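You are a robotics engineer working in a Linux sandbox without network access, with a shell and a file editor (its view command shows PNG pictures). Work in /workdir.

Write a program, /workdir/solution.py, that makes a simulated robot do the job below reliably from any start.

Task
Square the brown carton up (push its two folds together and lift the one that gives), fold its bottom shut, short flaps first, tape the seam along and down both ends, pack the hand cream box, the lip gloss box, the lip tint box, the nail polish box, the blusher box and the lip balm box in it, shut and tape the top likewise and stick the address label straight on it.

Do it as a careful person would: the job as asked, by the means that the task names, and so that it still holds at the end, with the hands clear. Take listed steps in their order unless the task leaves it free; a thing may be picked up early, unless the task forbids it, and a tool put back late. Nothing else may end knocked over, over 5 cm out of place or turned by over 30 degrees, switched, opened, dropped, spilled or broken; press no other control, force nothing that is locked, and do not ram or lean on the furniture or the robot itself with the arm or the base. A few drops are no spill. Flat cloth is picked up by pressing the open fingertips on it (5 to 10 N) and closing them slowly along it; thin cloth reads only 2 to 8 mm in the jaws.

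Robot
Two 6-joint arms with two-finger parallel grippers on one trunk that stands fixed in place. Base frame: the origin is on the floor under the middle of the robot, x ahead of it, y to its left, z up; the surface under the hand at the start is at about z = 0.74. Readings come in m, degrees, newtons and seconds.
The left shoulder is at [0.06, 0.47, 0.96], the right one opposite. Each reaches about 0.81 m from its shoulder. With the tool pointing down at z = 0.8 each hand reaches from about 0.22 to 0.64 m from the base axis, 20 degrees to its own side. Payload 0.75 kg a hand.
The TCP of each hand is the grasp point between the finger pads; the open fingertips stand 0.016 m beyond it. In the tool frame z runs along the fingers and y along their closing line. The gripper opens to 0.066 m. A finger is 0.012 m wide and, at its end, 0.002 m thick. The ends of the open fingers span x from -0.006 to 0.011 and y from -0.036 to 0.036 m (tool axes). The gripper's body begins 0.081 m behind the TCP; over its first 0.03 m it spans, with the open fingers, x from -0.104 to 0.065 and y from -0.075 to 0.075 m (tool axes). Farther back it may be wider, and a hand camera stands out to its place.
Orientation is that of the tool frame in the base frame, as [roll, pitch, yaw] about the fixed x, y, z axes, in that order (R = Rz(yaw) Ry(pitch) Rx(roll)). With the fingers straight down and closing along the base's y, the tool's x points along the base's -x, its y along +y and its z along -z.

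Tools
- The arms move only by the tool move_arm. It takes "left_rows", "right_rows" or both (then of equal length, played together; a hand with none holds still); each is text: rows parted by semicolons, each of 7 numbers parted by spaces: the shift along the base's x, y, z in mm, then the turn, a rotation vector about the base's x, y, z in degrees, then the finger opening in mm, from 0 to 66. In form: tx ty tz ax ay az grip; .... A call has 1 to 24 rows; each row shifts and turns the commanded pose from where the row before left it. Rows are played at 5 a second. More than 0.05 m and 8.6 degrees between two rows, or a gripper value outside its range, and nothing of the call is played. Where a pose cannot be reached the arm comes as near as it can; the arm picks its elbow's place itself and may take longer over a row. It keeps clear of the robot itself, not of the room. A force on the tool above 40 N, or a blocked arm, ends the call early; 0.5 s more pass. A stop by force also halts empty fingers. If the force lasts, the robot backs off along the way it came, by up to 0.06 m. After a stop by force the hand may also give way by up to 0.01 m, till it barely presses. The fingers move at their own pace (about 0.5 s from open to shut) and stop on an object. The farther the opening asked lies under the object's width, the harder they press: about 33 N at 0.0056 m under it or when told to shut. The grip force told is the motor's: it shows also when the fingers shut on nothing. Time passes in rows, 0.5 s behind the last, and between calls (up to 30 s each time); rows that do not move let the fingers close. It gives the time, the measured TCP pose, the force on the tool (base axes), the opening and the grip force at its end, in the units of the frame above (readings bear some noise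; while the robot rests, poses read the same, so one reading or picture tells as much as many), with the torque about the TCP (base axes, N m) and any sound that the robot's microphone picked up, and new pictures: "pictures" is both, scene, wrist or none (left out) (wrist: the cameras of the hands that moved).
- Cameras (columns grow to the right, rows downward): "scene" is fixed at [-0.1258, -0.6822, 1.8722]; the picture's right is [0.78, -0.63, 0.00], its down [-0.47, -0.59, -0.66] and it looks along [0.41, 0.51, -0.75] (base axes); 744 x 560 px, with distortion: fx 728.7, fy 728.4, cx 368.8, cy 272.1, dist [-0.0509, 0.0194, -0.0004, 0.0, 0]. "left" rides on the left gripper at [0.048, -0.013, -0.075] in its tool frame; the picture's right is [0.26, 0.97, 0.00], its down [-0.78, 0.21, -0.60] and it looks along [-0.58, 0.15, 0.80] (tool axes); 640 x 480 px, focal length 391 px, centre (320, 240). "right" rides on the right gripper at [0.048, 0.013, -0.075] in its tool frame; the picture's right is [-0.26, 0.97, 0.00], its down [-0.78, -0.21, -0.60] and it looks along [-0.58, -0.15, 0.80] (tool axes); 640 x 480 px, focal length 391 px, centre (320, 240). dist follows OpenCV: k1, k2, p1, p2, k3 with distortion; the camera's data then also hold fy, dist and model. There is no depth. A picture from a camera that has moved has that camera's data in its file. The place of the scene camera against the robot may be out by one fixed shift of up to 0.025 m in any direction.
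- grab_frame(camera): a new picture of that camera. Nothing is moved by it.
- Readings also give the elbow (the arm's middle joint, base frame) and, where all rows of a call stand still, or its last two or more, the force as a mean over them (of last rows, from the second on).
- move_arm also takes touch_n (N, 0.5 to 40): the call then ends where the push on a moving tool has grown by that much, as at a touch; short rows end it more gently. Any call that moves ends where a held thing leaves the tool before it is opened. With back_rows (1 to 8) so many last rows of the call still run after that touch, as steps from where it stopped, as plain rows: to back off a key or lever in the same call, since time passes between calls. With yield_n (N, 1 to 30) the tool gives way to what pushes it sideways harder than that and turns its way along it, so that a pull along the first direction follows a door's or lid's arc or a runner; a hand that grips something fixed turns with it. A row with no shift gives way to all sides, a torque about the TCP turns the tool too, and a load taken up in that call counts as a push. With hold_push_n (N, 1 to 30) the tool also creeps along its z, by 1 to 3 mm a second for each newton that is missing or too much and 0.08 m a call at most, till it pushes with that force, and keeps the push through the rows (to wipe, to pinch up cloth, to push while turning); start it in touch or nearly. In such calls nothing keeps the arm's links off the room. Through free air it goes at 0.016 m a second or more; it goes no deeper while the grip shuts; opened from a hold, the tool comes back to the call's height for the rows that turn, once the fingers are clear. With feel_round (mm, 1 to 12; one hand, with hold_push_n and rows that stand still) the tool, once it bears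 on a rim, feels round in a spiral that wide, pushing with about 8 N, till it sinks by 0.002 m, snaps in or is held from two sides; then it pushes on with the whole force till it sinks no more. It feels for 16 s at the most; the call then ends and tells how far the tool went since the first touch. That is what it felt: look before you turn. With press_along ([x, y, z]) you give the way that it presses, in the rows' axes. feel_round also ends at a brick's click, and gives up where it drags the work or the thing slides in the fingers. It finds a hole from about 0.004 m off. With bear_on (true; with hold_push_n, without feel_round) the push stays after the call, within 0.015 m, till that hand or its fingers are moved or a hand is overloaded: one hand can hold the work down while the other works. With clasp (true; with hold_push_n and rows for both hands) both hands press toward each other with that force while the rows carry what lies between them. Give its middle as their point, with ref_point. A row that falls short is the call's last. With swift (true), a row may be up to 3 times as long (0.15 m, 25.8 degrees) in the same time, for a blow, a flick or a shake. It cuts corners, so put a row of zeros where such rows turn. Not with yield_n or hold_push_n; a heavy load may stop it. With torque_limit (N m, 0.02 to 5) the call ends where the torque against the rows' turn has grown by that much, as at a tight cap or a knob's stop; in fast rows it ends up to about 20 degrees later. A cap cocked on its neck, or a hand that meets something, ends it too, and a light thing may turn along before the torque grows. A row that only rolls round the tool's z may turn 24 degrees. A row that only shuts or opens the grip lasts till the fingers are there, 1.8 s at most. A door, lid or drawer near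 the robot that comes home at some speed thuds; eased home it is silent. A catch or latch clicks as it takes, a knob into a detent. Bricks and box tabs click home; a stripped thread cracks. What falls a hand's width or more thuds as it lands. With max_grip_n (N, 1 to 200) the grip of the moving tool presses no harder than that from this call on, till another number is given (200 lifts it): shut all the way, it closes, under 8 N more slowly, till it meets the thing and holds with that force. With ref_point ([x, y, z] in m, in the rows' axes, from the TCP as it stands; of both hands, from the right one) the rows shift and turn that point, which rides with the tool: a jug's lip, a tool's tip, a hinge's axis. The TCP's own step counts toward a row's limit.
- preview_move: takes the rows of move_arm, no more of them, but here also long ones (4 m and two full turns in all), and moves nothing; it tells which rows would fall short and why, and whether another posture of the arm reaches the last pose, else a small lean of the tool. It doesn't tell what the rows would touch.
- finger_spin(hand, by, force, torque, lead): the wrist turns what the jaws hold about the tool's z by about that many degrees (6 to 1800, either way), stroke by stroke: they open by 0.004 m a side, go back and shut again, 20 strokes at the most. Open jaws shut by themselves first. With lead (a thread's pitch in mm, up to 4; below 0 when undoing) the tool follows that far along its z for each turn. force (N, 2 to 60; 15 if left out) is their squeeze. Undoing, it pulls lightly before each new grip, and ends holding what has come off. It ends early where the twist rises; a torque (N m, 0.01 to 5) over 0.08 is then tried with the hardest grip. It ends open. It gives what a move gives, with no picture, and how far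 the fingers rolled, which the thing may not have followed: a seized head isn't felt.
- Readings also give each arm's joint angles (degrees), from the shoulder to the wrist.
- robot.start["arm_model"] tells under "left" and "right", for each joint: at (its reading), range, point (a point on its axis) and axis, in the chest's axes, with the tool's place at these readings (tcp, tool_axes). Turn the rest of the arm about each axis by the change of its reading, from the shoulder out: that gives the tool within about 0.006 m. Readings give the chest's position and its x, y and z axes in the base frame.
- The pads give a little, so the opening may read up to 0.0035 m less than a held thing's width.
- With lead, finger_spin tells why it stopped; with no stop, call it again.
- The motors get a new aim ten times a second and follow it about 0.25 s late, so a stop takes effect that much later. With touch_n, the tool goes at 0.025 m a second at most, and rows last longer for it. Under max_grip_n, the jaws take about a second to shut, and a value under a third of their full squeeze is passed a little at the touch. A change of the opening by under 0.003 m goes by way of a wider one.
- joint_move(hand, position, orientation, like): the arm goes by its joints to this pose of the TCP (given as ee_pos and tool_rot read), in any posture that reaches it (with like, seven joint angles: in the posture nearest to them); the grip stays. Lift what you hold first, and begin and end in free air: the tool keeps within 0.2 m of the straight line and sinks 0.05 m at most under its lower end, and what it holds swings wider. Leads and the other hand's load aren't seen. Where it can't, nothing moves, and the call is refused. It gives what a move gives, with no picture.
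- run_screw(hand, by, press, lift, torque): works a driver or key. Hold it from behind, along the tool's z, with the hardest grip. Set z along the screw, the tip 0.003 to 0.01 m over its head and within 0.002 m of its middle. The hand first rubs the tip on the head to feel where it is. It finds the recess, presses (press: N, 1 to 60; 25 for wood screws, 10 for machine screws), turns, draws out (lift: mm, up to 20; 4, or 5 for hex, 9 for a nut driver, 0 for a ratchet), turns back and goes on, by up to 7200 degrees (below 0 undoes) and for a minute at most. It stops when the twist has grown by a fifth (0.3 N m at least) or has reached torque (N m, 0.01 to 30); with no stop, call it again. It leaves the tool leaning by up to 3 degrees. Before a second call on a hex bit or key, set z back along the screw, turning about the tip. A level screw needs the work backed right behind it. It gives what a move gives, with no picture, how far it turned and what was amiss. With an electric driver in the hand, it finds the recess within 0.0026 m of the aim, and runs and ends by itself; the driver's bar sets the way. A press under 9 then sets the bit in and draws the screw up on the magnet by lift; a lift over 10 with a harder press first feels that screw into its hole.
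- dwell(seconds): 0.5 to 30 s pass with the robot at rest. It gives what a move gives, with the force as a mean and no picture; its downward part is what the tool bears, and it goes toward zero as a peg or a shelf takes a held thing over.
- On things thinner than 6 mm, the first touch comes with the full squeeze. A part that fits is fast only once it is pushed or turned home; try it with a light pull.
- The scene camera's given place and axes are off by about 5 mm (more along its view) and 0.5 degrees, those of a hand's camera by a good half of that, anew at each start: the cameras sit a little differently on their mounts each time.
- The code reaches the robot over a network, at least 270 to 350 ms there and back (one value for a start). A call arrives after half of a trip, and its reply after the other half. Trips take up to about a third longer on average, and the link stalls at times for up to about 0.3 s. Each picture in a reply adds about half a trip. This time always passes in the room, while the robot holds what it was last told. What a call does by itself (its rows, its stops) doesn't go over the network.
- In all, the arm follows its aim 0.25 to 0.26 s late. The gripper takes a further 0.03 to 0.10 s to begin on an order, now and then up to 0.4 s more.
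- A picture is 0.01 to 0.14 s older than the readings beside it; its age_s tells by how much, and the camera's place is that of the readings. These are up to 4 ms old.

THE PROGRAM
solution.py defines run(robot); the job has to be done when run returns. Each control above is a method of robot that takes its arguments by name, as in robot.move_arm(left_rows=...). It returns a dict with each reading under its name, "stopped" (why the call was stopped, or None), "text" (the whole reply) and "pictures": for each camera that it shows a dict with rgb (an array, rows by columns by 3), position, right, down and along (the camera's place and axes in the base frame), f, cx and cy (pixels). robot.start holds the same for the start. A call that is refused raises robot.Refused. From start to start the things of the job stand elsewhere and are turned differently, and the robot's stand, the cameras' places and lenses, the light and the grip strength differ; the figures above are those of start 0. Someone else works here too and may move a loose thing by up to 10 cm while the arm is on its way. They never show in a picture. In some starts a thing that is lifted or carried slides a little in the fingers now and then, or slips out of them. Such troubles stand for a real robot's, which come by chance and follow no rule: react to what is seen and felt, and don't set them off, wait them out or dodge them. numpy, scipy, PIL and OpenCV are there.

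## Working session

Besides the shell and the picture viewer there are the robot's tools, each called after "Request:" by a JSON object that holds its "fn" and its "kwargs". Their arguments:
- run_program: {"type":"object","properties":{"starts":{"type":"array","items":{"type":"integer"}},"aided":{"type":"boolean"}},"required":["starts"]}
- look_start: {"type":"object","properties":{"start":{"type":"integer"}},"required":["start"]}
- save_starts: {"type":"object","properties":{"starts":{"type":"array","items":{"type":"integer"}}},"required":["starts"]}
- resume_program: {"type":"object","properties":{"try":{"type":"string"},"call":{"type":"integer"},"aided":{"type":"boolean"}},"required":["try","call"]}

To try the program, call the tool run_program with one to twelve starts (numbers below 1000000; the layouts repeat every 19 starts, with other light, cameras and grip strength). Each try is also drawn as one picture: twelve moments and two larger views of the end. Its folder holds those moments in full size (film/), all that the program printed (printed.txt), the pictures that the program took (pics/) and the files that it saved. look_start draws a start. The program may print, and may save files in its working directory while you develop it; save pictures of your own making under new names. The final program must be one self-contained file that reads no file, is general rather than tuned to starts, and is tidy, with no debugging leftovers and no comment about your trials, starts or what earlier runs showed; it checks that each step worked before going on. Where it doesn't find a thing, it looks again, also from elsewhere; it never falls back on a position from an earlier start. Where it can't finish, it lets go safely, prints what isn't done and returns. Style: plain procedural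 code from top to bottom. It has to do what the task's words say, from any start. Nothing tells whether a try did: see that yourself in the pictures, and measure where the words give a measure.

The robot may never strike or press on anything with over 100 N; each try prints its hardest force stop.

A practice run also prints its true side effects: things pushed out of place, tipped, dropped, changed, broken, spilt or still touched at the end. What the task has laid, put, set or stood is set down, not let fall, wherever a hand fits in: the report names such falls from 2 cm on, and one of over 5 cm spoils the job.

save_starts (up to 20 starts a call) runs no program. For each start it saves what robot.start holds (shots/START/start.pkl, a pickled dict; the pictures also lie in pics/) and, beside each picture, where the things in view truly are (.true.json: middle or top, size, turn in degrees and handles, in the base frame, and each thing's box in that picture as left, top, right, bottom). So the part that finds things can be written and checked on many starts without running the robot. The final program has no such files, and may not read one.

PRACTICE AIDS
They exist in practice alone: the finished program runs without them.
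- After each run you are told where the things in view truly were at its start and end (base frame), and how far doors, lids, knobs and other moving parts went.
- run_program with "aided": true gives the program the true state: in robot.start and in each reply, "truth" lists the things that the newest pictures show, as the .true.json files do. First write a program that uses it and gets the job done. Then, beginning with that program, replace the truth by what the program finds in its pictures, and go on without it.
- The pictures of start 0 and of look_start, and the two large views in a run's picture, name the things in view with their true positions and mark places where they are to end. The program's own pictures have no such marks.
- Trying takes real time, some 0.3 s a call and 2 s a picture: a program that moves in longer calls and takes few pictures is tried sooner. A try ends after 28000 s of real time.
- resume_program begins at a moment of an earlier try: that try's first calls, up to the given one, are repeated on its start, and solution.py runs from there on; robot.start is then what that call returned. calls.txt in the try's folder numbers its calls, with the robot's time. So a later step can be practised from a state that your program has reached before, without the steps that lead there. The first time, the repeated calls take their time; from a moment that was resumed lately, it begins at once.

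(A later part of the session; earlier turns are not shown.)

```bash
cd /workdir; ls -R runs/003_start0; head -c 2500 runs/003_start0/printed.txt; cat runs/003_start0/calls.txt; grep -A12 refused runs/003_start0/printed.txt | head -20; grep -E "cmd|right_ee|right_tool|right_ft" runs/003_start0/printed.txt
```

```text
runs/003_start0:
calls.txt
film
film.png
pics
printed.txt
solution.py

runs/003_start0/film:
00_0s.png
01_0s.png
02_5s.png
03_5s.png
04_5s.png
05_10s.png
06_10s.png
07_11s.png
08_11s.png
09_11s.png
10_11s.png
11_11s.png

runs/003_start0/pics:
000_left.json
000_left.png
000_right.json
000_right.png
000_scene.json
000_scene.png
002_right.json
002_right.png
005_right.json
005_right.png
009_right.json
009_right.png
012_right.json
012_right.png
013_scene.json
013_scene.png
/workdir/runs/003_start0 ['.link', 'solution.py', 'printed.txt', 'pics'] True
['Refused', '__class__', '__delattr__', '__dict__', '__dir__', '__doc__', '__eq__', '__firstlineno__', '__format__', '__ge__', '__getattr__', '__getattribute__', '__getstate__', '__gt__', '__hash__', '__init__', '__init_subclass__', '__le__', '__lt__', '__module__', '__ne__', '__new__', '__reduce__', '__reduce_ex__', '__repr__', '__setattr__', '__sizeof__', '__static_attributes__', '__str__', '__subclasshook__', '__weakref__', '_answer', '_n', 'start']
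dict_keys(['stopped', 'text', 'time_s', 'left_ee_pos', 'left_tool_rot', 'left_ft_force', 'left_torque', 'left_width', 'left_grip_force', 'left_joint angles', 'left_elbow', 'right_ee_pos', 'right_tool_rot', 'right_ft_force', 'right_torque', 'right_width', 'right_grip_force', 'right_joint angles', 'right_elbow', 'chest position', 'chest axes', 'truth', 'pictures', 'arm_model'])
[{"name": "brown carton", "centre": [0.471, 0.068, 0.742], "size": [0.2, 0.096, 0.004], "yaw": -121.0, "tilt": 0, "foot_top_z": [0.74, 0.743]}, {"name": "hand cream box", "centre": [0.606, 0.33, 0.762], "size": [0.038, 0.11, 0.034], "yaw": -92.0, "tilt": 0, "foot_top_z": [0.745, 0.779]}, {"name": "l
cmd [ 0.572  -0.134   0.9684] [-174.0834   20.6695 -151.2064]
time_s: 1.6
left_ee_pos: [0.368, 0.327, 1.0719]
left_tool_rot: [179.8, -0.9, -180.0]
left_ft_force: [-0.5, -0.4, 0.6]
left_torque: [0.13, -0.03, -0.03]
left_width: 0.0658
left_grip_force: 0.0
left_joint angles: [24.8, -3.2, 0.0, 91.5, 0.2, 92.6, 24.7]
left_elbow: [0.1014, 0.4505, 1.2637]
right_ee_pos: [0.5721, -0.1368, 0.9447]
right_tool_rot: [-174.1, 18.1, -151.9]
right_ft_force: [19.1, 12.8, 2.2]
right_torque: [-0.07, 0.26, -0.06]
right_width: 0.0661
right_grip_force: 0.1
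right_joint angles: [35.7, 44.2, 0.0, 45.8, -8.6, 73.0, 9.8]
right_elbow: [0.2638, -0.3239, 1.1319]
chest position: [-0.0, -0.0001, 0.96]
chest axes: [[1.0, 0.0, 0.0], [0.0, 1.0, 0.0], [0.0, 0.0, 1.0]]
taken
[('brown carton', [0.471, 0.068, 0.742]), ('hand cream box', [0.606, 0.33, 0.762]), ('lip gloss box', [0.608, 0.405, 0.758]), ('lip tint box', [0.464, 0.259, 0.759]), ('nail polish box', [0.604, 0.255, 0.762]), ('blusher box', [0.466, 0.334, 0.757]), ('lip balm box', [0.468, 0.409, 0.758]), ('address label', [0.429, -0.448, 0.82]), ('brown carton back top flap', [0.471, -0.095, 0.751]), ('brown carton right top flap', [0.453, -0.119, 0.744]), ('red tape gun', [0.453, -0.305, 0.774]), ('brown carton front top flap', [0.543, 0.025, 1 1.6 s joint_move
2 1.9 s grab_frame
3 4.2 s joint_move
4 4.6 s grab_frame
5 7.4 s joint_move
6 7.8 s grab_frame
7 10.2 s joint_move
8 10.5 s grab_frame
9 11.1 s grab_frame
refused it found no way there; nothing moved
cmd [ 0.4299 -0.3004  0.9906] [ 172.5674  -26.2951 -163.2932]
time_s: 4.2
left_ee_pos: [0.368, 0.327, 1.0719]
left_tool_rot: [179.8, -0.9, -180.0]
left_ft_force: [-0.3, 0.5, -0.2]
left_torque: [0.11, 0.01, 0.02]
left_width: 0.0658
left_grip_force: 0.1
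left_joint angles: [24.8, -3.2, 0.0, 91.5, 0.2, 92.6, 24.7]
left_elbow: [0.1014, 0.4505, 1.2637]
right_ee_pos: [0.4323, -0.3003, 0.976]
right_tool_rot: [173.1, -27.6, -163.6]
--
refused it found no way there; nothing moved
cmd [ 0.5542 -0.3768  0.8775] [-179.1387    2.698   -79.1334]
time_s: 7.4
left_ee_pos: [0.368, 0.327, 1.0719]
left_tool_rot: [179.8, -0.9, -180.0]
left_ft_force: [-0.4, -1.3, 0.4]
dict_keys(['stopped', 'text', 'time_s', 'left_ee_pos', 'left_tool_rot', 'left_ft_force', 'left_torque', 'left_width', 'left_grip_force', 'left_joint angles', 'left_elbow', 'right_ee_pos', 'right_tool_rot', 'right_ft_force', 'right_torque', 'right_width', 'right_grip_force', 'right_joint angles', 'right_elbow', 'chest position', 'chest axes', 'truth', 'pictures', 'arm_model'])
cmd [ 0.572  -0.134   0.9684] [-174.0834   20.6695 -151.2064]
right_ee_pos: [0.5721, -0.1368, 0.9447]
right_tool_rot: [-174.1, 18.1, -151.9]
right_ft_force: [19.1, 12.8, 2.2]
cmd [ 0.4299 -0.3004  0.9906] [ 172.5674  -26.2951 -163.2932]
right_ee_pos: [0.4323, -0.3003, 0.976]
right_tool_rot: [173.1, -27.6, -163.6]
right_ft_force: [15.4, 5.6, 0.0]
cmd [ 0.5542 -0.3768  0.8775] [-179.1387    2.698   -79.1334]
right_ee_pos: [0.5519, -0.3762, 0.8738]
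right_tool_rot: [-179.7, 2.9, -79.2]
right_ft_force: [2.4, -0.1, 3.9]
cmd [ 0.3204 -0.4281  0.8959] [-179.6069    0.9446 -173.8089]
right_ee_pos: [0.3193, -0.4281, 0.8914]
right_tool_rot: [-179.6, -0.4, -173.4]
right_ft_force: [8.3, 1.8, -0.2]
```

```bash
cd /workdir; cat > dev/mont.py <<'E'
import sys,numpy as np
from PIL import Image, ImageDraw
def mont(files,out,cols=2,scale=1.0):
    ims=[Image.open(f).convert('RGB') for f in files]
    ims=[i.resize((int(i.width*scale),int(i.height*scale)),Image.LANCZOS) for i in ims]
    for i,f in zip(ims,files): ImageDraw.Draw(i).text((3,3),f.split('/')[-1],fill=(255,255,0))
    w=max(i.width for i in ims);h=max(i.height for i in ims)
    rows=(len(ims)+cols-1)//cols
    M=Image.new('RGB',(w*cols,h*rows))
    for k,i in enumerate(ims): M.paste(i,((k%cols)*w,(k//cols)*h))
    M.save(out)
if __name__=='__main__':
    mont(sys.argv[3:],'/tmp/m.png',int(sys.argv[1]),float(sys.argv[2]))
E
python3 dev/mont.py 2 1.3 runs/003_start0/pics/0{02,05,09,12}_right.png
```

```text
(no output)
```

View /tmp/m.png

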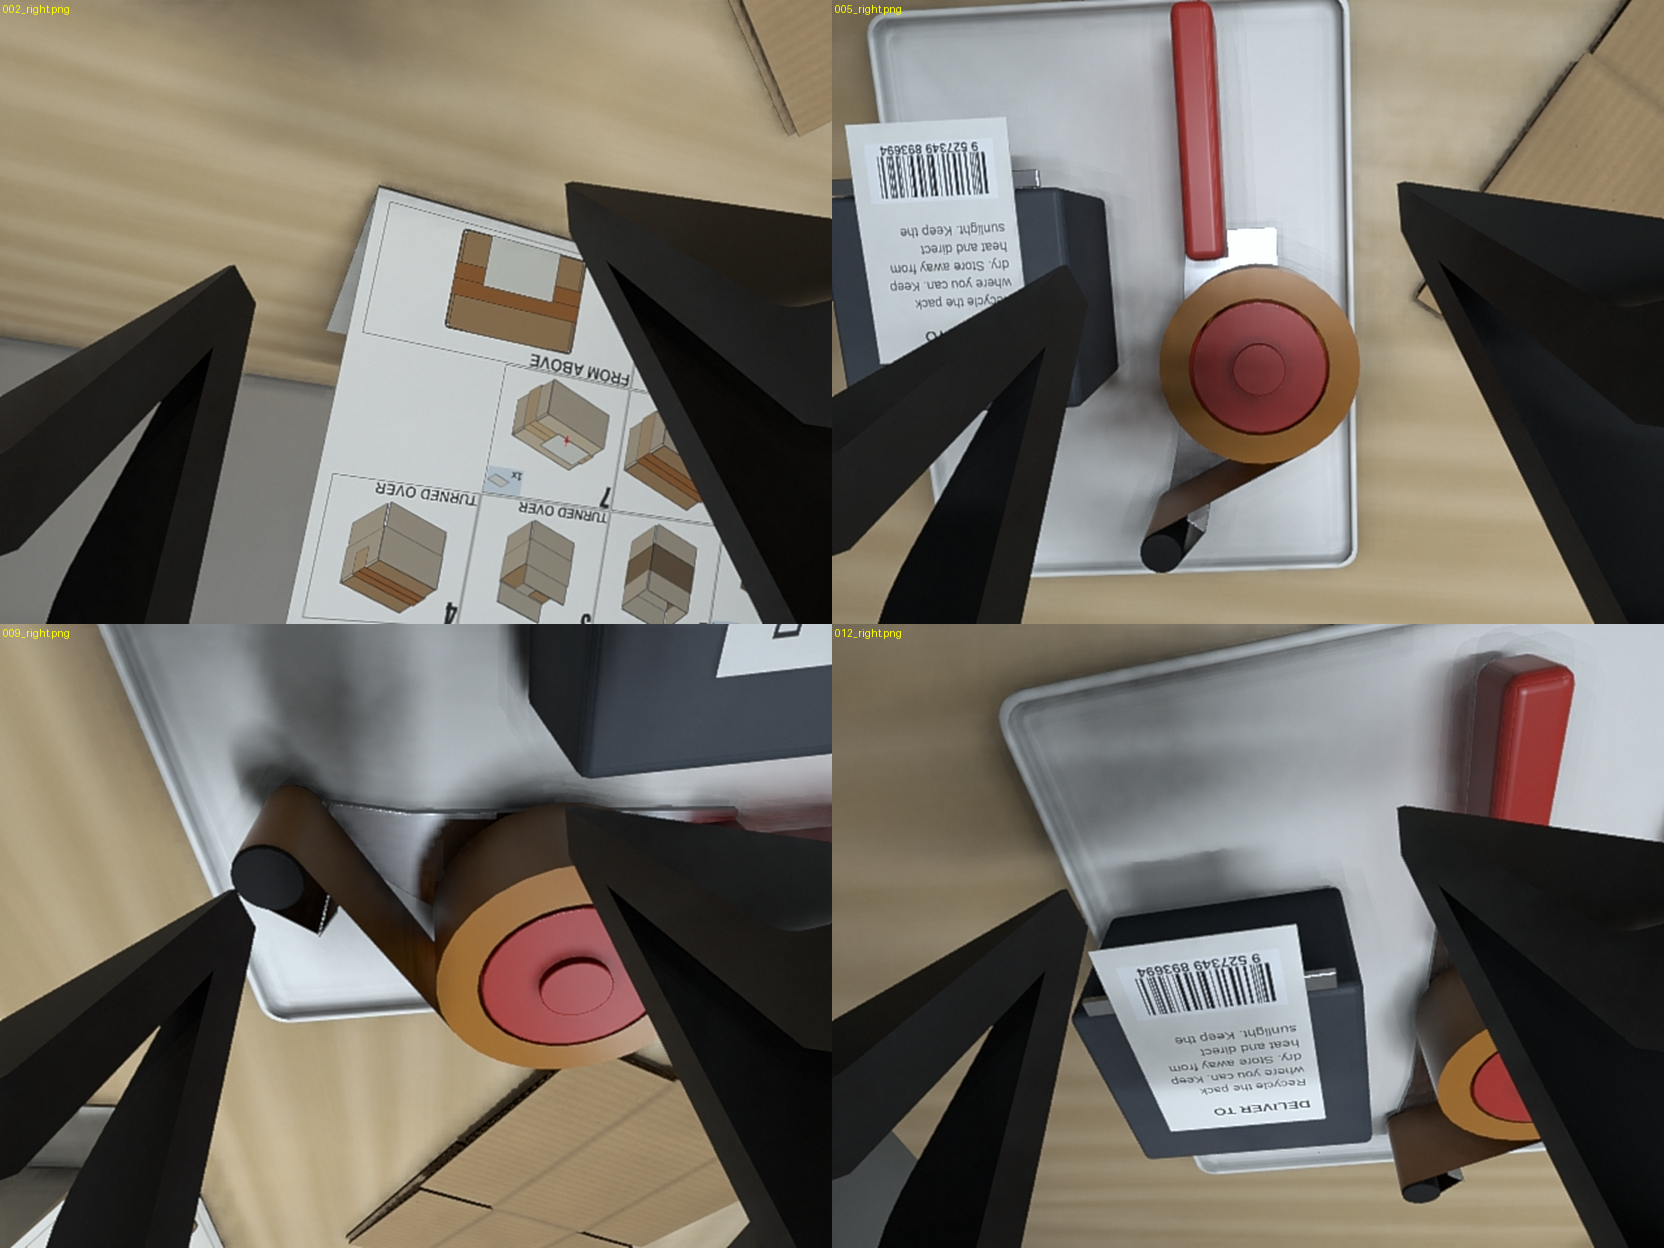

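View /workdir/runs/003_start0/film.png

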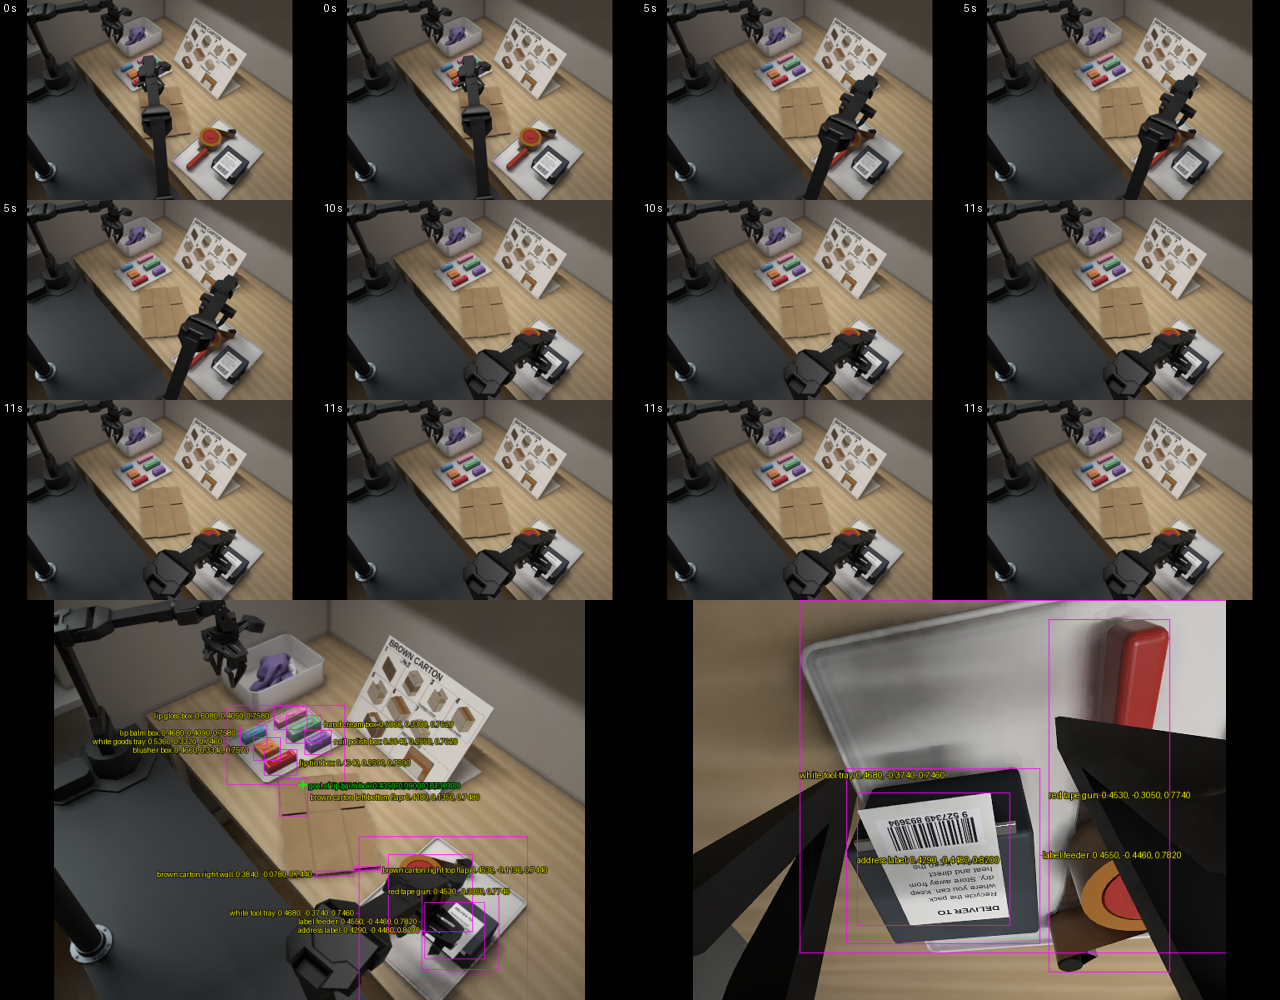

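```bash
cd /workdir/dev; cat > lib1.py <<'E'
import numpy as np, json, pickle, time, os
from scipy.spatial.transform import Rotation as Rot
np.set_printoptions(precision=4, suppress=True, linewidth=200)
def rpy2R(a): return Rot.from_euler('xyz', a, degrees=True).as_matrix()
def R2rpy(R): return Rot.from_matrix(R).as_euler('xyz', degrees=True)
def rotv(v): return Rot.from_rotvec(v).as_matrix()
def logR(R): return Rot.from_matrix(R).as_rotvec()
def unit(v):
    v=np.asarray(v,float); return v/np.linalg.norm(v)
def frame(z, x):
    z=unit(z); x=np.asarray(x,float); x=unit(x-z*(x@z)); return np.column_stack([x,np.cross(z,x),z])
def Rz(a): c,s=np.cos(a),np.sin(a); return np.array([[c,-s,0],[s,c,0],[0,0,1.]])
def Ry(a): c,s=np.cos(a),np.sin(a); return np.array([[c,0,s],[0,1.,0],[-s,0,c]])
def Rx(a): c,s=np.cos(a),np.sin(a); return np.array([[1.,0,0],[0,c,-s],[0,s,c]])
CAMP={'left':np.array([0.048,-0.013,-0.075]),'right':np.array([0.048,0.013,-0.075])}
CAMR={'left':np.array([[0.26,0.97,0],[-0.78,0.21,-0.6],[-0.58,0.15,0.8]]).T,'right':np.array([[-0.26,0.97,0],[-0.78,-0.21,-0.6],[-0.58,-0.15,0.8]]).T}
SH={'left':np.array([0.06,0.47,0.96]),'right':np.array([0.06,-0.47,0.96])}
SGN={'left':np.array([-1,1,1,-1,1,-1.]),'right':np.ones(6)}
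LIM=np.radians([[-175,175],[-104,70],[2,178],[-175,175],[-105,126],[-175,175]])
UP=np.array([0.0595,0,0.3]); LF=0.3; LT=0.1997
def qread(r,h): return np.radians(np.delete(r[h+'_joint angles'],2))*SGN[h]
def chain(h,q):
    R0=Rz(q[0]);R1=R0@Ry(q[1]);e=SH[h]+R1@UP;R2=R1@Ry(q[2]);w=e+R2[:,2]*LF
    R3=R2@Rz(q[3]);R4=R3@Ry(q[4]);R5=R4@Rz(q[5])
    pts=np.array([SH[h],SH[h],e,w,w,w]);ax=np.array([[0,0,1.],R0[:,1],R1[:,1],R2[:,2],R3[:,1],R4[:,2]])
    return w+R5[:,2]*LT,R5,pts,ax
def fk(h,q): return chain(h,q)[:2]
def jac(h,q,pt=None):
    p,R,pts,ax=chain(h,q)
    if pt is None: pt=p
    return np.vstack([np.cross(ax,pt-pts).T,ax.T])
def wrap(a): return (a+np.pi)%(2*np.pi)-np.pi
def ik_all(h,p,R):
    w=p-R[:,2]*LT-SH[h]; q0=np.arctan2(w[1],w[0]); r=np.hypot(w[0],w[1]); L=np.linalg.norm(UP); d=np.hypot(r,w[2])
    c=(d*d-L*L-LF*LF)/(2*L*LF)
    if abs(c)>1: return []
    g=np.arccos(c); o=np.arctan2(UP[0],UP[2])
    q1=np.arctan2(r,w[2])-np.arctan2(LF*np.sin(g),L+LF*np.cos(g))-o; q2=g+o
    M=(Rz(q0)@Ry(q1+q2)).T@R; out=[]
    for s in (1,-1):
        q4=s*np.arccos(np.clip(M[2,2],-1,1)); q3=np.arctan2(s*M[1,2],s*M[0,2]); q5=np.arctan2(s*M[2,1],-s*M[2,0])
        q=np.array([q0,q1,q2,q3,q4,q5])
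        if np.all(q>=LIM[:,0]) and np.all(q<=LIM[:,1]): out.append(q)
    return out
def ik(h,p,R,near):
    s=ik_all(h,p,R)
    return min(s,key=lambda q:np.abs(q-near).sum()) if s else None
def look_pose(h, eye, target, up):
    a=unit(np.array(target)-eye); d=np.array(up,float); d=unit(d-a*(d@a)); r=np.cross(d,a)
    C=np.column_stack([r,d,a]); u,_,v=np.linalg.svd(CAMR[h]); R=C@(u@v).T
    return np.array(eye)-R@CAMP[h], R
S={'cmd':{},'grip':{'left':66,'right':66},'log':[]}
def note(r,tag=''):
    S['r']=r
    S['log'].append({'tag':tag,'r':{k:v for k,v in r.items() if k!='text'},'cmd':{h:(c[0].copy(),c[1].copy()) for h,c in S['cmd'].items()}})
    return r
def pose(h,r=None):
    r=r or S['r']; return np.array(r[h+'_ee_pos']),rpy2R(r[h+'_tool_rot'])
def init(robot):
    S['robot']=robot; S['r']=robot.start
    for h in SH: S['cmd'][h]=pose(h)
def jmove(h,p,R,like=None):
    kw={} if like is None else {'like':list(np.insert(np.degrees(like*SGN[h]),2,0))}
    r=S['robot'].joint_move(hand=h,position=[float(v) for v in p],orientation=[float(v) for v in R2rpy(R)],**kw)
    S['cmd'][h]=(np.array(p,float),R); return note(r,'j'+h)
def rows_for(h,path):
    p,R=S['cmd'][h]; out=[]
    for (p1,R1,g) in path:
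        out.append(' '.join('%.3f'%v for v in list((p1-p)*1000)+list(np.degrees(logR(R1@R.T)))+[g])); p,R=p1,R1
    return ';'.join(out)
def line(a,b,n,g):
    w=logR(b[1]@a[1].T)
    return [(a[0]+(b[0]-a[0])*k/n,rotv(w*k/n)@a[1],g) for k in range(1,n+1)]
def go(h,p,R=None,g=None,step=0.03,ang=6,still=0,**kw):
    a=S['cmd'][h]; R=a[1] if R is None else R; p=np.array(p,float)
    if g is not None: S['grip'][h]=g
    n=max(1,int(np.ceil(max(np.linalg.norm(p-a[0])/step,np.degrees(np.linalg.norm(logR(R@a[1].T)))/ang))))
    path=line(a,(p,R),n,S['grip'][h])+[(p,R,S['grip'][h])]*still
    for k in range(0,len(path),24):
        c=path[k:k+24]
        r=S['robot'].move_arm(**{h+'_rows':rows_for(h,c)},**kw); S['cmd'][h]=c[-1][:2]; note(r,'m'+h)
        if r['stopped']: print('STOPPED',r['stopped']); break
    return r
def grab(c):
    return note(S['robot'].grab_frame(camera=c),'g'+c)
def show(h,tag=''):
    p,R=pose(h); c=S['cmd'][h]; q=qread(S['r'],h); qc=ik(h,c[0],c[1],q)
    print(tag,'t',S['r']['time_s'],'p',p,'err',((p-c[0])*1000).round(1),np.degrees(logR(R@c[1].T)).round(1),'F',S['r'][h+'_ft_force'],S['r'][h+'_torque'],'dq',None if qc is None else np.degrees(q-qc).round(2))
def dump(): pickle.dump(S['log'],open('log.pkl','wb'))
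E
cat > e2.py <<'E'
def run(robot):
    init(robot); h='right'
    D=frame([0,0,-1],[-1,0,0])
    show(h,'start')
    go(h,S['cmd'][h][0]); show(h,'zero')
    go(h,S['cmd'][h][0]); show(h,'zero')
    R=frame([0.3,0.3,-1],[-1,-1,0])
    jmove(h,[0.33,-0.17,0.9],R); show(h,'j')
    go(h,S['cmd'][h][0]); show(h,'zero')
    go(h,S['cmd'][h][0]); show(h,'zero')
    p=S['cmd'][h][0]
    for d in ([0.03,0,0],[-0.03,0,0],[0,0.03,0],[0,-0.03,0],[0,0,0.03],[0,0,-0.03]):
        go(h,p+d,step=0.01); show(h,str(d))
        go(h,p,step=0.01); show(h,'   back')
        note(robot.dwell(seconds=1)); show(h,'   dwell')
    R=frame([0.3,0.3,-1],[-1,-1,0])
    go(h,[0.38,-0.07,0.83],R,g=0); show(h,'above')
    for z in np.arange(0.79,0.735,-0.005):
        r=go(h,[0.38,-0.07,z],R,step=0.01); show(h,'z %.3f'%z)
        if r['stopped']: print(r['text']); break
    go(h,[0.38,-0.07,0.83],R); show(h,'above')
    r=go(h,[0.38,-0.07,0.74],R,step=0.005,touch_n=5); show(h,'touch'); print(r['text'])
    S['cmd'][h]=pose(h)
    go(h,S['cmd'][h][0]); show(h,'zero')
    go(h,S['cmd'][h][0]+[0,0,0.05]); show(h,'up')
    print(robot.preview_move(right_rows='0 0 10 0 0 0 0; 500 0 0 0 0 0 0')['text'])
    dump()
E
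cat lib1.py e2.py > ../solution.py
```

```text
(no output)
```

Request:
{"fn": "run_program", "kwargs": {"starts": [0], "aided": true}}

```text
start 0: the program ran to its end; ended at 59 s after 39 calls; force stops 1, the hardest at 40 N; side effects: none; picture: runs/004_start0/film.png
truly, at the start (base frame, m): brown carton middle [0.471, 0.068, 0.742], turned -121.0 degrees; hand cream box middle [0.606, 0.33, 0.762], turned -92.0 degrees; lip gloss box middle [0.608, 0.405, 0.758], turned -92.0 degrees; lip tint box middle [0.464, 0.259, 0.759], turned -92.0 degrees; nail polish box middle [0.604, 0.255, 0.762], turned -92.0 degrees; blusher box middle [0.466, 0.334, 0.757], turned -92.0 degrees; lip balm box middle [0.468, 0.409, 0.758], turned -92.0 degrees; address label middle [0.429, -0.448, 0.82], turned -85.0 degrees; brown carton back bottom flap middle [0.328, -0.009, 0.751], turned to 0.0 degrees (shut 90.0, open 0.0); brown carton back wall middle [0.399, -0.052, 0.751], turned to 178.0 degrees (shut 90.0, open 0.0); brown carton right bottom flap middle [0.315, -0.037, 0.744], turned to -0.0 degrees (shut 90.0, open 0.0); brown carton right wall middle [0.384, -0.078, 0.744], turned to 2.0 degrees (shut 90.0, open 0.0); brown carton front bottom flap middle [0.399, 0.111, 0.742], turned to 0.0 degrees (shut 90.0, open 0.0); brown carton back top flap middle [0.471, -0.095, 0.751], turned to 0.0 degrees (shut 90.0, open 0.0); brown carton left bottom flap middle [0.418, 0.135, 0.748], turned to 0.0 degrees (shut 90.0, open 0.0); brown carton right top flap middle [0.453, -0.119, 0.744], turned to -0.0 degrees (shut 90.0, open 0.0)
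truly, at the end (base frame, m): brown carton middle [0.476, 0.075, 0.742], turned -120.0 degrees; hand cream box middle [0.606, 0.33, 0.762], turned -92.0 degrees; brown carton inside top [0.44, 0.095, 0.813], turned -120.0 degrees; lip gloss box middle [0.608, 0.405, 0.758], turned -92.0 degrees; lip tint box middle [0.464, 0.259, 0.759], turned -92.0 degrees; nail polish box middle [0.604, 0.255, 0.762], turned -92.0 degrees; blusher box middle [0.466, 0.334, 0.757], turned -92.0 degrees; lip balm box middle [0.468, 0.409, 0.758], turned -92.0 degrees; address label middle [0.429, -0.448, 0.82], turned -85.0 degrees; brown carton back wall middle [0.407, -0.047, 0.751], turned to 178.0 degrees (shut 90.0, open 0.0); brown carton back bottom flap middle [0.335, -0.006, 0.751], turned to 0.0 degrees (shut 90.0, open 0.0); brown carton right top flap middle [0.462, -0.113, 0.744], turned to 0.0 degrees (shut 90.0, open 0.0); brown carton back top flap middle [0.48, -0.089, 0.751], turned to 0.0 degrees (shut 90.0, open 0.0); brown carton front bottom flap middle [0.403, 0.116, 0.742], turned to 0.1 degrees (shut 90.0, open 0.0); brown carton front top flap middle [0.549, 0.033, 0.742], turned to -0.0 degrees (shut 90.0, open 0.0); brown carton left wall middle [0.491, 0.101, 0.748], turned to 2.0 degrees (shut 90.0, open 0.0)
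truly, parts that move: brown carton back bottom flap turns from 90 (shut) to 0 (open) degrees: 0 at the start, 0 to 0 on the way, 0 at the end; brown carton back wall turns from 90 (shut) to 0 (open) degrees: 178 at the start, 178 to 178 on the way, 178 at the end; brown carton right bottom flap turns from 90 (shut) to 0 (open) degrees: -0 at the start, -0 to 0.1 on the way, 0.1 at the end; brown carton right wall turns from 90 (shut) to 0 (open) degrees: 2 at the start, 2 to 2 on the way, 2 at the end; brown carton front bottom flap turns from 90 (shut) to 0 (open) degrees: 0 at the start, 0 to 0.1 on the way, 0.1 at the end; brown carton back top flap turns from 90 (shut) to 0 (open) degrees: 0 at the start, 0 to 0 on the way, 0 at the end; brown carton left bottom flap turns from 90 (shut) to 0 (open) degrees: 0 at the start, 0 to 0 on the way, 0 at the end; brown carton right top flap turns from 90 (shut) to 0 (open) degrees: -0 at the start, -0 to -0 on the way, 0 at the end
: [179.8, 25.2, -135.3]
right_ft_force: [1.3, 2.0, 1.2]
right_torque: [-0.17, 0.15, -0.04]
right_width: 0.0
right_grip_force: 0.0
right_joint angles: [52.4, 36.7, 0.0, 99.4, -9.2, 19.2, 15.6]
right_elbow: [0.2005, -0.2897, 1.1637]
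right joints allow a turn about the tool's z of: [160.0, -190.0]
chest position: [-0.0, -0.0001, 0.96]
chest axes: [[1.0, 0.0, 0.0], [0.0, 1.0, 0.0], [0.0, 0.0, 1.0]]
stops so far: 1, the hardest at 40 N
stopped in row 1 (right hand): the force on the tool passed its limit at 40 N (the readings are from after the stop); the commanded pose is now the measured one
above t 51.5 p [ 0.3827 -0.0682  0.8396] err [2.7 1.8 9.6] [ 0.4 -0.6 -0.1] F [0.0, 0.6, -6.1] [0.13, -0.15, 0.08] dq [-0.08 -0.87 -0.59 -0.2   0.84  0.19]
STOPPED stopped in row 18 (right hand): the force on the tool changed by as much as was asked; the commanded pose now lies on the row's line, as far along as the tool got
touch t 56.5 p [ 0.3872 -0.0632  0.7691] err [ 7.2  6.8 29.1] [ 2.1 -1.7 -0.2] F [1.6, 1.1, 0.5] [-0.23, 0.16, -0.07] dq [-0.08 -3.34  0.02 -0.03  0.61  0.01]
time_s: 56.5
left_ee_pos: [0.3682, 0.3272, 1.0718]
left_tool_rot: [179.9, -0.9, -179.9]
left_ft_force: [0.5, -0.3, 0.2]
left_torque: [-0.02, -0.03, 0.02]
left_width: 0.0658
left_grip_force: 0.1
left_joint angles: [24.7, -3.2, 0.0, 91.5, 0.3, 92.6, 24.7]
left_elbow: [0.1014, 0.4505, 1.2637]
right_ee_pos: [0.3872, -0.0632, 0.7691]
right_tool_rot: [179.7, 25.7, -135.3]
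right_ft_force: [1.6, 1.1, 0.5]
right_torque: [-0.23, 0.16, -0.07]
right_width: 0.0
right_grip_force: 0.2
right_joint angles: [52.4, 36.8, 0.0, 99.1, -9.4, 18.8, 15.8]
right_elbow: [0.1984, -0.2886, 1.1653]
right joints allow a turn about the tool's z of: [160.0, -190.0]
chest position: [-0.0, -0.0001, 0.96]
chest axes: [[1.0, 0.0, 0.0], [0.0, 1.0, 0.0], [0.0, 0.0, 1.0]]
stops so far: 1, the hardest at 40 N
stopped in row 18 (right hand): the force on the tool changed by as much as was asked; the commanded pose now lies on the row's line, as far along as the tool got
zero t 57.6 p [ 0.3872 -0.0632  0.7691] err [0. 0. 0.] [0. 0. 0.] F [1.8, 1.0, 0.3] [-0.15, 0.21, -0.07] dq [ 0.06  0.01 -0.04 -0.01  0.04  0.02]
up t 58.8 p [ 0.3846 -0.0659  0.8084] err [ -2.6  -2.7 -10.7] [-0.8  0.5 -0.1] F [1.8, 2.0, -6.2] [0.13, -0.23, 0.07] dq [ 0.06  0.95  0.4  -0.3  -0.38  0.28]
right hand would fall short: row 2 (row 2: joint 2 at its end (1 is at the shoulder); short by 0.273 m and 0.0 degrees; no clear posture reaches the last pose from here)
```

```bash
cd /workdir; grep -vE "^(left|chest|right_joint|right_elbow|right_width|right_grip)" $(ls -d runs/* | tail -1)/printed.txt
```

```text
start t 0.0 p [ 0.3519 -0.0065  0.9534] err [0. 0. 0.] [0. 0. 0.] F [0.1, -0.3, 0.2] [0.03, 0.0, 0.0] dq [-0.02 -0.16  0.23  0.06 -0.1  -0.11]
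zero t 0.9 p [ 0.3519 -0.0066  0.9535] err [ 0.  -0.1  0.1] [0. 0. 0.] F [-1.2, -1.4, -0.3] [0.02, 0.13, 0.0] dq [-0.02 -0.16  0.23  0.06 -0.1  -0.11]
zero t 2.1 p [ 0.3519 -0.0066  0.9535] err [ 0.  -0.1  0.1] [0. 0. 0.] F [-0.4, -2.3, -0.8] [0.03, 0.09, 0.0] dq [-0.02 -0.16  0.23  0.06 -0.1  -0.11]
j t 4.7 p [ 0.3281 -0.1708  0.89  ] err [ -1.9  -0.8 -10. ] [-1.3  1.   0. ] F [7.1, 8.4, -2.1] [-0.23, 0.11, 0.03] dq [ 0.17  1.44 -0.1  -0.27  0.28  0.25]
zero t 5.7 p [ 0.3277 -0.1713  0.8895] err [ -2.3  -1.3 -10.5] [-1.2  0.9  0. ] F [6.3, 7.5, -2.5] [-0.27, 0.07, 0.03] dq [ 0.17  1.34  0.2  -0.27  0.08  0.25]
zero t 6.9 p [ 0.3274 -0.1716  0.8897] err [ -2.6  -1.6 -10.3] [-1.2  0.9  0. ] F [7.0, 7.4, -3.5] [-0.21, 0.08, 0.06] dq [ 0.17  1.34  0.2  -0.27  0.08  0.25]
[0.03, 0, 0] t 8.4 p [ 0.3557 -0.1734  0.8932] err [-4.3 -3.4 -6.8] [-0.6  0.5  0.2] F [-6.8, -6.2, -0.7] [0.11, -0.24, 0.05] dq [ 0.1   0.1   1.12 -0.2  -0.34  0.1 ]
   back t 10.0 p [ 0.3294 -0.1722  0.8898] err [ -0.6  -2.2 -10.2] [-1.1  1.  -0. ] F [7.9, 7.4, -2.7] [-0.1, 0.21, -0.09] dq [-0.13  1.44  0.    0.13  0.08 -0.25]
   dwell t 11.8 p [ 0.3292 -0.1724  0.8898] err [ -0.8  -2.4 -10.2] [-1.1  1.  -0. ] F [7.2, 8.2, -2.5] [-0.15, 0.16, -0.04] dq [-0.13  1.34  0.1   0.03  0.08 -0.15]
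[-0.03, 0, 0] t 13.3 p [ 0.2994 -0.172   0.8909] err [-0.6 -2.  -9.1] [-1.1  0.9 -0.1] F [6.4, 6.8, -3.2] [-0.14, 0.18, -0.06] dq [-0.15  1.36 -0.03  0.12  0.13 -0.17]
   back t 14.8 p [ 0.3255 -0.1739  0.894 ] err [-4.5 -3.9 -6. ] [-0.7  0.4  0. ] F [-5.5, -6.0, -0.1] [0.12, -0.19, 0.05] dq [ 0.17  0.04  1.1  -0.27 -0.32  0.25]
   dwell t 16.6 p [ 0.326  -0.1731  0.8943] err [-4.  -3.1 -5.7] [-0.6  0.4  0.1] F [-5.5, -5.7, 0.4] [0.08, -0.22, 0.06] dq [ 0.17  0.04  1.   -0.27 -0.32  0.25]
[0, 0.03, 0] t 18.1 p [ 0.3266 -0.1447  0.8942] err [-3.4 -4.7 -5.8] [-0.6  0.5 -0. ] F [-5.0, -7.7, 0.5] [0.23, -0.08, -0.05] dq [-0.09 -0.01  1.1   0.   -0.25 -0.12]
   back t 19.6 p [ 0.3278 -0.1709  0.8898] err [ -2.2  -0.9 -10.2] [-1.2  0.9  0. ] F [7.4, 8.5, -2.2] [-0.24, 0.12, 0.05] dq [ 0.27  1.44  0.   -0.27  0.18  0.35]
   dwell t 21.4 p [ 0.3275 -0.1712  0.89  ] err [ -2.5  -1.2 -10. ] [-1.2  0.9  0. ] F [5.7, 7.8, -2.9] [-0.22, 0.15, 0.05] dq [ 0.27  1.34  0.1  -0.27  0.18  0.25]
[0, -0.03, 0] t 22.9 p [ 0.3275 -0.2016  0.891 ] err [-2.5 -1.6 -9. ] [-1.1  1.   0.1] F [6.8, 6.1, -2.9] [-0.21, 0.05, 0.07] dq [ 0.2   1.15  0.16 -0.3   0.19  0.2 ]
   back t 24.3 p [ 0.3268 -0.1746  0.8942] err [-3.2 -4.6 -5.8] [-0.6  0.6  0. ] F [-4.4, -7.1, -0.2] [0.24, -0.07, -0.04] dq [-0.13  0.04  1.    0.03 -0.32 -0.15]
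   dwell t 26.1 p [ 0.3272 -0.1742  0.8944] err [-2.8 -4.2 -5.6] [-0.6  0.4 -0. ] F [-4.1, -6.0, 0.6] [0.24, -0.11, -0.01] dq [-0.03  0.14  0.9   0.03 -0.22 -0.15]
[0, 0, 0.03] t 27.8 p [ 0.3266 -0.175   0.9156] err [ -3.4  -5.  -14.4] [-1.5  1.1 -0. ] F [0.0, 1.2, -6.9] [0.13, -0.2, 0.06] dq [-0.03  1.27  1.05 -0.14 -0.29  0.  ]
   back t 29.4 p [ 0.3294 -0.1714  0.8991] err [-0.6 -1.4 -0.9] [-0.2  0.2 -0.1] F [1.2, 0.4, 5.4] [-0.13, 0.22, -0.01] dq [-0.03 -0.06  0.2   0.03  0.18 -0.05]
   dwell t 31.2 p [ 0.3291 -0.1719  0.8984] err [-0.9 -1.9 -1.6] [-0.2  0.2 -0.1] F [0.2, 1.0, 4.9] [-0.13, 0.15, -0.05] dq [-0.03 -0.06  0.3   0.03  0.08 -0.05]
[0, 0, -0.03] t 32.9 p [ 0.3294 -0.1713  0.8683] err [-0.6 -1.3 -1.7] [-0.2  0.2  0. ] F [1.6, 0.5, 4.2] [-0.13, 0.17, -0.07] dq [-0.03  0.05  0.22  0.08  0.04 -0.18]
   back t 34.6 p [ 0.3259 -0.1756  0.8859] err [ -4.1  -5.6 -14.1] [-1.5  1.3 -0.1] F [-0.1, 0.0, -7.3] [0.11, -0.19, 0.02] dq [-0.03  1.24  1.   -0.17 -0.32  0.05]
   dwell t 36.5 p [ 0.3261 -0.1752  0.8865] err [ -3.9  -5.2 -13.5] [-1.5  1.2 -0.1] F [0.7, 1.1, -7.1] [0.15, -0.2, 0.07] dq [-0.03  1.24  0.9  -0.17 -0.22  0.05]
above t 38.4 p [ 0.3762 -0.0759  0.8224] err [-3.8 -5.9 -7.6] [-0.7  0.7 -0.2] F [-5.6, -8.6, 2.1] [0.2, -0.08, -0.01] dq [-0.08  0.13  1.21  0.   -0.26  0.09]
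z 0.790 t 40.0 p [ 0.3788 -0.0724  0.7871] err [-1.2 -2.4 -2.9] [-0.4  0.4 -0.3] F [1.2, -0.7, 3.3] [-0.16, 0.19, -0.1] dq [-0.08  0.11  0.17  0.03  0.27  0.11]
z 0.785 t 41.1 p [ 0.3789 -0.0724  0.7818] err [-1.1 -2.4 -3.2] [-0.4  0.4 -0.3] F [0.3, 0.0, 4.3] [-0.16, 0.19, -0.09] dq [-0.08  0.27  0.23  0.02  0.24  0.11]
z 0.780 t 42.4 p [ 0.3789 -0.0727  0.7766] err [-1.1 -2.7 -3.4] [-0.4  0.4 -0.3] F [0.6, 0.0, 4.0] [-0.16, 0.2, -0.06] dq [-0.08  0.22  0.21  0.11  0.31  0.09]
z 0.775 t 43.5 p [ 0.3786 -0.0729  0.7715] err [-1.4 -2.9 -3.5] [-0.5  0.5 -0.3] F [-1.0, -0.7, 3.1] [-0.15, 0.17, -0.08] dq [-0.08  0.27  0.21  0.02  0.26  0.07]
z 0.770 t 44.5 p [ 0.3789 -0.0727  0.7678] err [-1.1 -2.7 -2.2] [-0.5  0.4 -0.2] F [-0.4, -1.4, 5.1] [-0.17, 0.19, -0.07] dq [-0.08  0.1   0.22  0.03  0.31  0.04]
z 0.765 t 45.6 p [ 0.3798 -0.0716  0.7673] err [-0.2 -1.6  2.3] [-0.1  0.1 -0.2] F [-3.2, -4.7, 12.2] [-0.25, 0.23, -0.07] dq [-0.08 -0.47  0.25 -0.04  0.35  0.1 ]
z 0.760 t 46.6 p [ 0.381  -0.0703  0.7672] err [ 1.  -0.3  7.2] [ 0.3 -0.3 -0.2] F [-7.7, -8.6, 20.8] [-0.35, 0.34, -0.08] dq [-0.08 -1.05  0.29 -0.01  0.38  0.04]
z 0.755 t 47.7 p [ 0.3821 -0.069   0.7671] err [ 2.1  1.  12.1] [ 0.7 -0.6 -0.2] F [-9.5, -13.0, 25.1] [-0.32, 0.34, -0.07] dq [-0.08 -1.64  0.35 -0.06  0.4   0.08]
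z 0.750 t 48.8 p [ 0.3839 -0.0667  0.7672] err [ 3.9  3.3 17.2] [ 1.3 -1.  -0.1] F [-10.5, -13.4, 28.2] [-0.35, 0.3, -0.07] dq [-0.08 -2.03  0.12 -0.1   0.31  0.  ]
STOPPED stopped in row 1 (right hand): the force on the tool passed its limit at 40 N (the readings are from after the stop); the commanded pose is now the measured one
z 0.745 t 50.1 p [ 0.3852 -0.0652  0.7682] err [ 5.2  4.8 23.2] [ 1.7 -1.4 -0.2] F [1.3, 2.0, 1.2] [-0.17, 0.15, -0.04] dq [-0.08 -2.73  0.21 -0.12  0.41  0.11]
time_s: 50.1
right_ee_pos: [0.3852, -0.0652, 0.7682]
right_tool_rot: [179.8, 25.2, -135.3]
right_ft_force: [1.3, 2.0, 1.2]
right_torque: [-0.17, 0.15, -0.04]
right joints allow a turn about the tool's z of: [160.0, -190.0]
stops so far: 1, the hardest at 40 N
stopped in row 1 (right hand): the force on the tool passed its limit at 40 N (the readings are from after the stop); the commanded pose is now the measured one
above t 51.5 p [ 0.3827 -0.0682  0.8396] err [2.7 1.8 9.6] [ 0.4 -0.6 -0.1] F [0.0, 0.6, -6.1] [0.13, -0.15, 0.08] dq [-0.08 -0.87 -0.59 -0.2   0.84  0.19]
STOPPED stopped in row 18 (right hand): the force on the tool changed by as much as was asked; the commanded pose now lies on the row's line, as far along as the tool got
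touch t 56.5 p [ 0.3872 -0.0632  0.7691] err [ 7.2  6.8 29.1] [ 2.1 -1.7 -0.2] F [1.6, 1.1, 0.5] [-0.23, 0.16, -0.07] dq [-0.08 -3.34  0.02 -0.03  0.61  0.01]
time_s: 56.5
right_ee_pos: [0.3872, -0.0632, 0.7691]
right_tool_rot: [179.7, 25.7, -135.3]
right_ft_force: [1.6, 1.1, 0.5]
right_torque: [-0.23, 0.16, -0.07]
right joints allow a turn about the tool's z of: [160.0, -190.0]
stops so far: 1, the hardest at 40 N
stopped in row 18 (right hand): the force on the tool changed by as much as was asked; the commanded pose now lies on the row's line, as far along as the tool got
zero t 57.6 p [ 0.3872 -0.0632  0.7691] err [0. 0. 0.] [0. 0. 0.] F [1.8, 1.0, 0.3] [-0.15, 0.21, -0.07] dq [ 0.06  0.01 -0.04 -0.01  0.04  0.02]
up t 58.8 p [ 0.3846 -0.0659  0.8084] err [ -2.6  -2.7 -10.7] [-0.8  0.5 -0.1] F [1.8, 2.0, -6.2] [0.13, -0.23, 0.07] dq [ 0.06  0.95  0.4  -0.3  -0.38  0.28]
right hand would fall short: row 2 (row 2: joint 2 at its end (1 is at the shoulder); short by 0.273 m and 0.0 degrees; no clear posture reaches the last pose from here)
```

```bash
cd /workdir/dev; cat >> lib1.py <<'E'
def jline(h,q0,q1,g,step=0.04,ang=7.5):
    n=1
    while True:
        P=[fk(h,q0+(q1-q0)*k/n) for k in range(n+1)]
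        if all(np.linalg.norm(a[0]-b[0])<step and np.degrees(np.linalg.norm(logR(a[1]@b[1].T)))<ang for a,b in zip(P,P[1:])): break
        n+=1
    return [(p,R,g) for p,R in P[1:]]
def play(paths,**kw):
    n=max(len(p) for p in paths.values()); pic=kw.pop('pictures',None)
    for k in range(0,n,24):
        a={};c={}
        for h,p in paths.items():
            p=p+[p[-1]]*(n-len(p)); c[h]=p[k:k+24]; a[h+'_rows']=rows_for(h,c[h])
        if pic and k+24>=n: a['pictures']=pic
        r=S['robot'].move_arm(**a,**kw)
        for h in c: S['cmd'][h]=c[h][-1][:2]; S['grip'][h]=c[h][-1][2]
        note(r,'p')
        if r['stopped']: print('STOPPED',r['stopped']); break
    return r
def qcmd(h): return ik(h,*S['cmd'][h],qread(S['r'],h))
def T(name,r=None):
    for t in (r or S['r'])['truth']:
        if t['name']==name: return t
E
cat > e3.py <<'E'
def run(robot):
    init(robot)
    rng=np.random.default_rng(1)
    c=T('brown carton'); a=np.radians(c['yaw']); mid=np.array(c['centre'])+0.07*np.array([np.cos(a),np.sin(a),0])
    park={h:ik(h,np.array([0.33,0.42*s,1.02]),frame([0,0,-1],[-1,0,0]),qread(S['r'],h)) for h,s in (('left',1),('right',-1))}
    play({h:jline(h,qcmd(h),park[h],66) for h in SH},pictures='scene')
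    for h,s in (('right',-1),('left',1)):
        n=0
        while n<14:
            eye=mid+[rng.uniform(-0.2,0.08),s*rng.uniform(-0.05,0.3),rng.uniform(0.2,0.36)]
            b=rng.uniform(-np.pi,np.pi)
            p,R=look_pose(h,eye,mid,[np.cos(b),np.sin(b),0.3])
            q0=qcmd(h); q=ik(h,p,R,q0)
            if q is None or q[4]<0.25 or abs(q[3])>1.6 or q[2]<0.6 or q[1]>1.0: continue
            path=jline(h,q0,q,66)
            if len(path)>22: continue
            ok=True
            for p,R,_ in path:
                for v in ([0,0,0.016],[-0.11,0,-0.08],[0.065,0.075,-0.08],[0.065,-0.075,-0.08],[0,0,-0.2]):
                    w=p+R@v
                    if w[2]<0.88 or w[0]>0.6 or w[0]<0.2: ok=False
            if not ok: continue
            play({h:path+[path[-1]]},pictures='wrist'); n+=1
        play({h:jline(h,qcmd(h),park[h],66)})
    dump()
E
cat lib1.py e3.py > ../solution.py; pip list 2>/dev/null | head -40; which gcc g++ cc
```

```text
which: no gcc in (/usr/local/sbin:/usr/local/bin:/usr/sbin:/usr/bin:/sbin:/bin)
which: no g++ in (/usr/local/sbin:/usr/local/bin:/usr/sbin:/usr/bin:/sbin:/bin)
which: no cc in (/usr/local/sbin:/usr/local/bin:/usr/sbin:/usr/bin:/sbin:/bin)
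```

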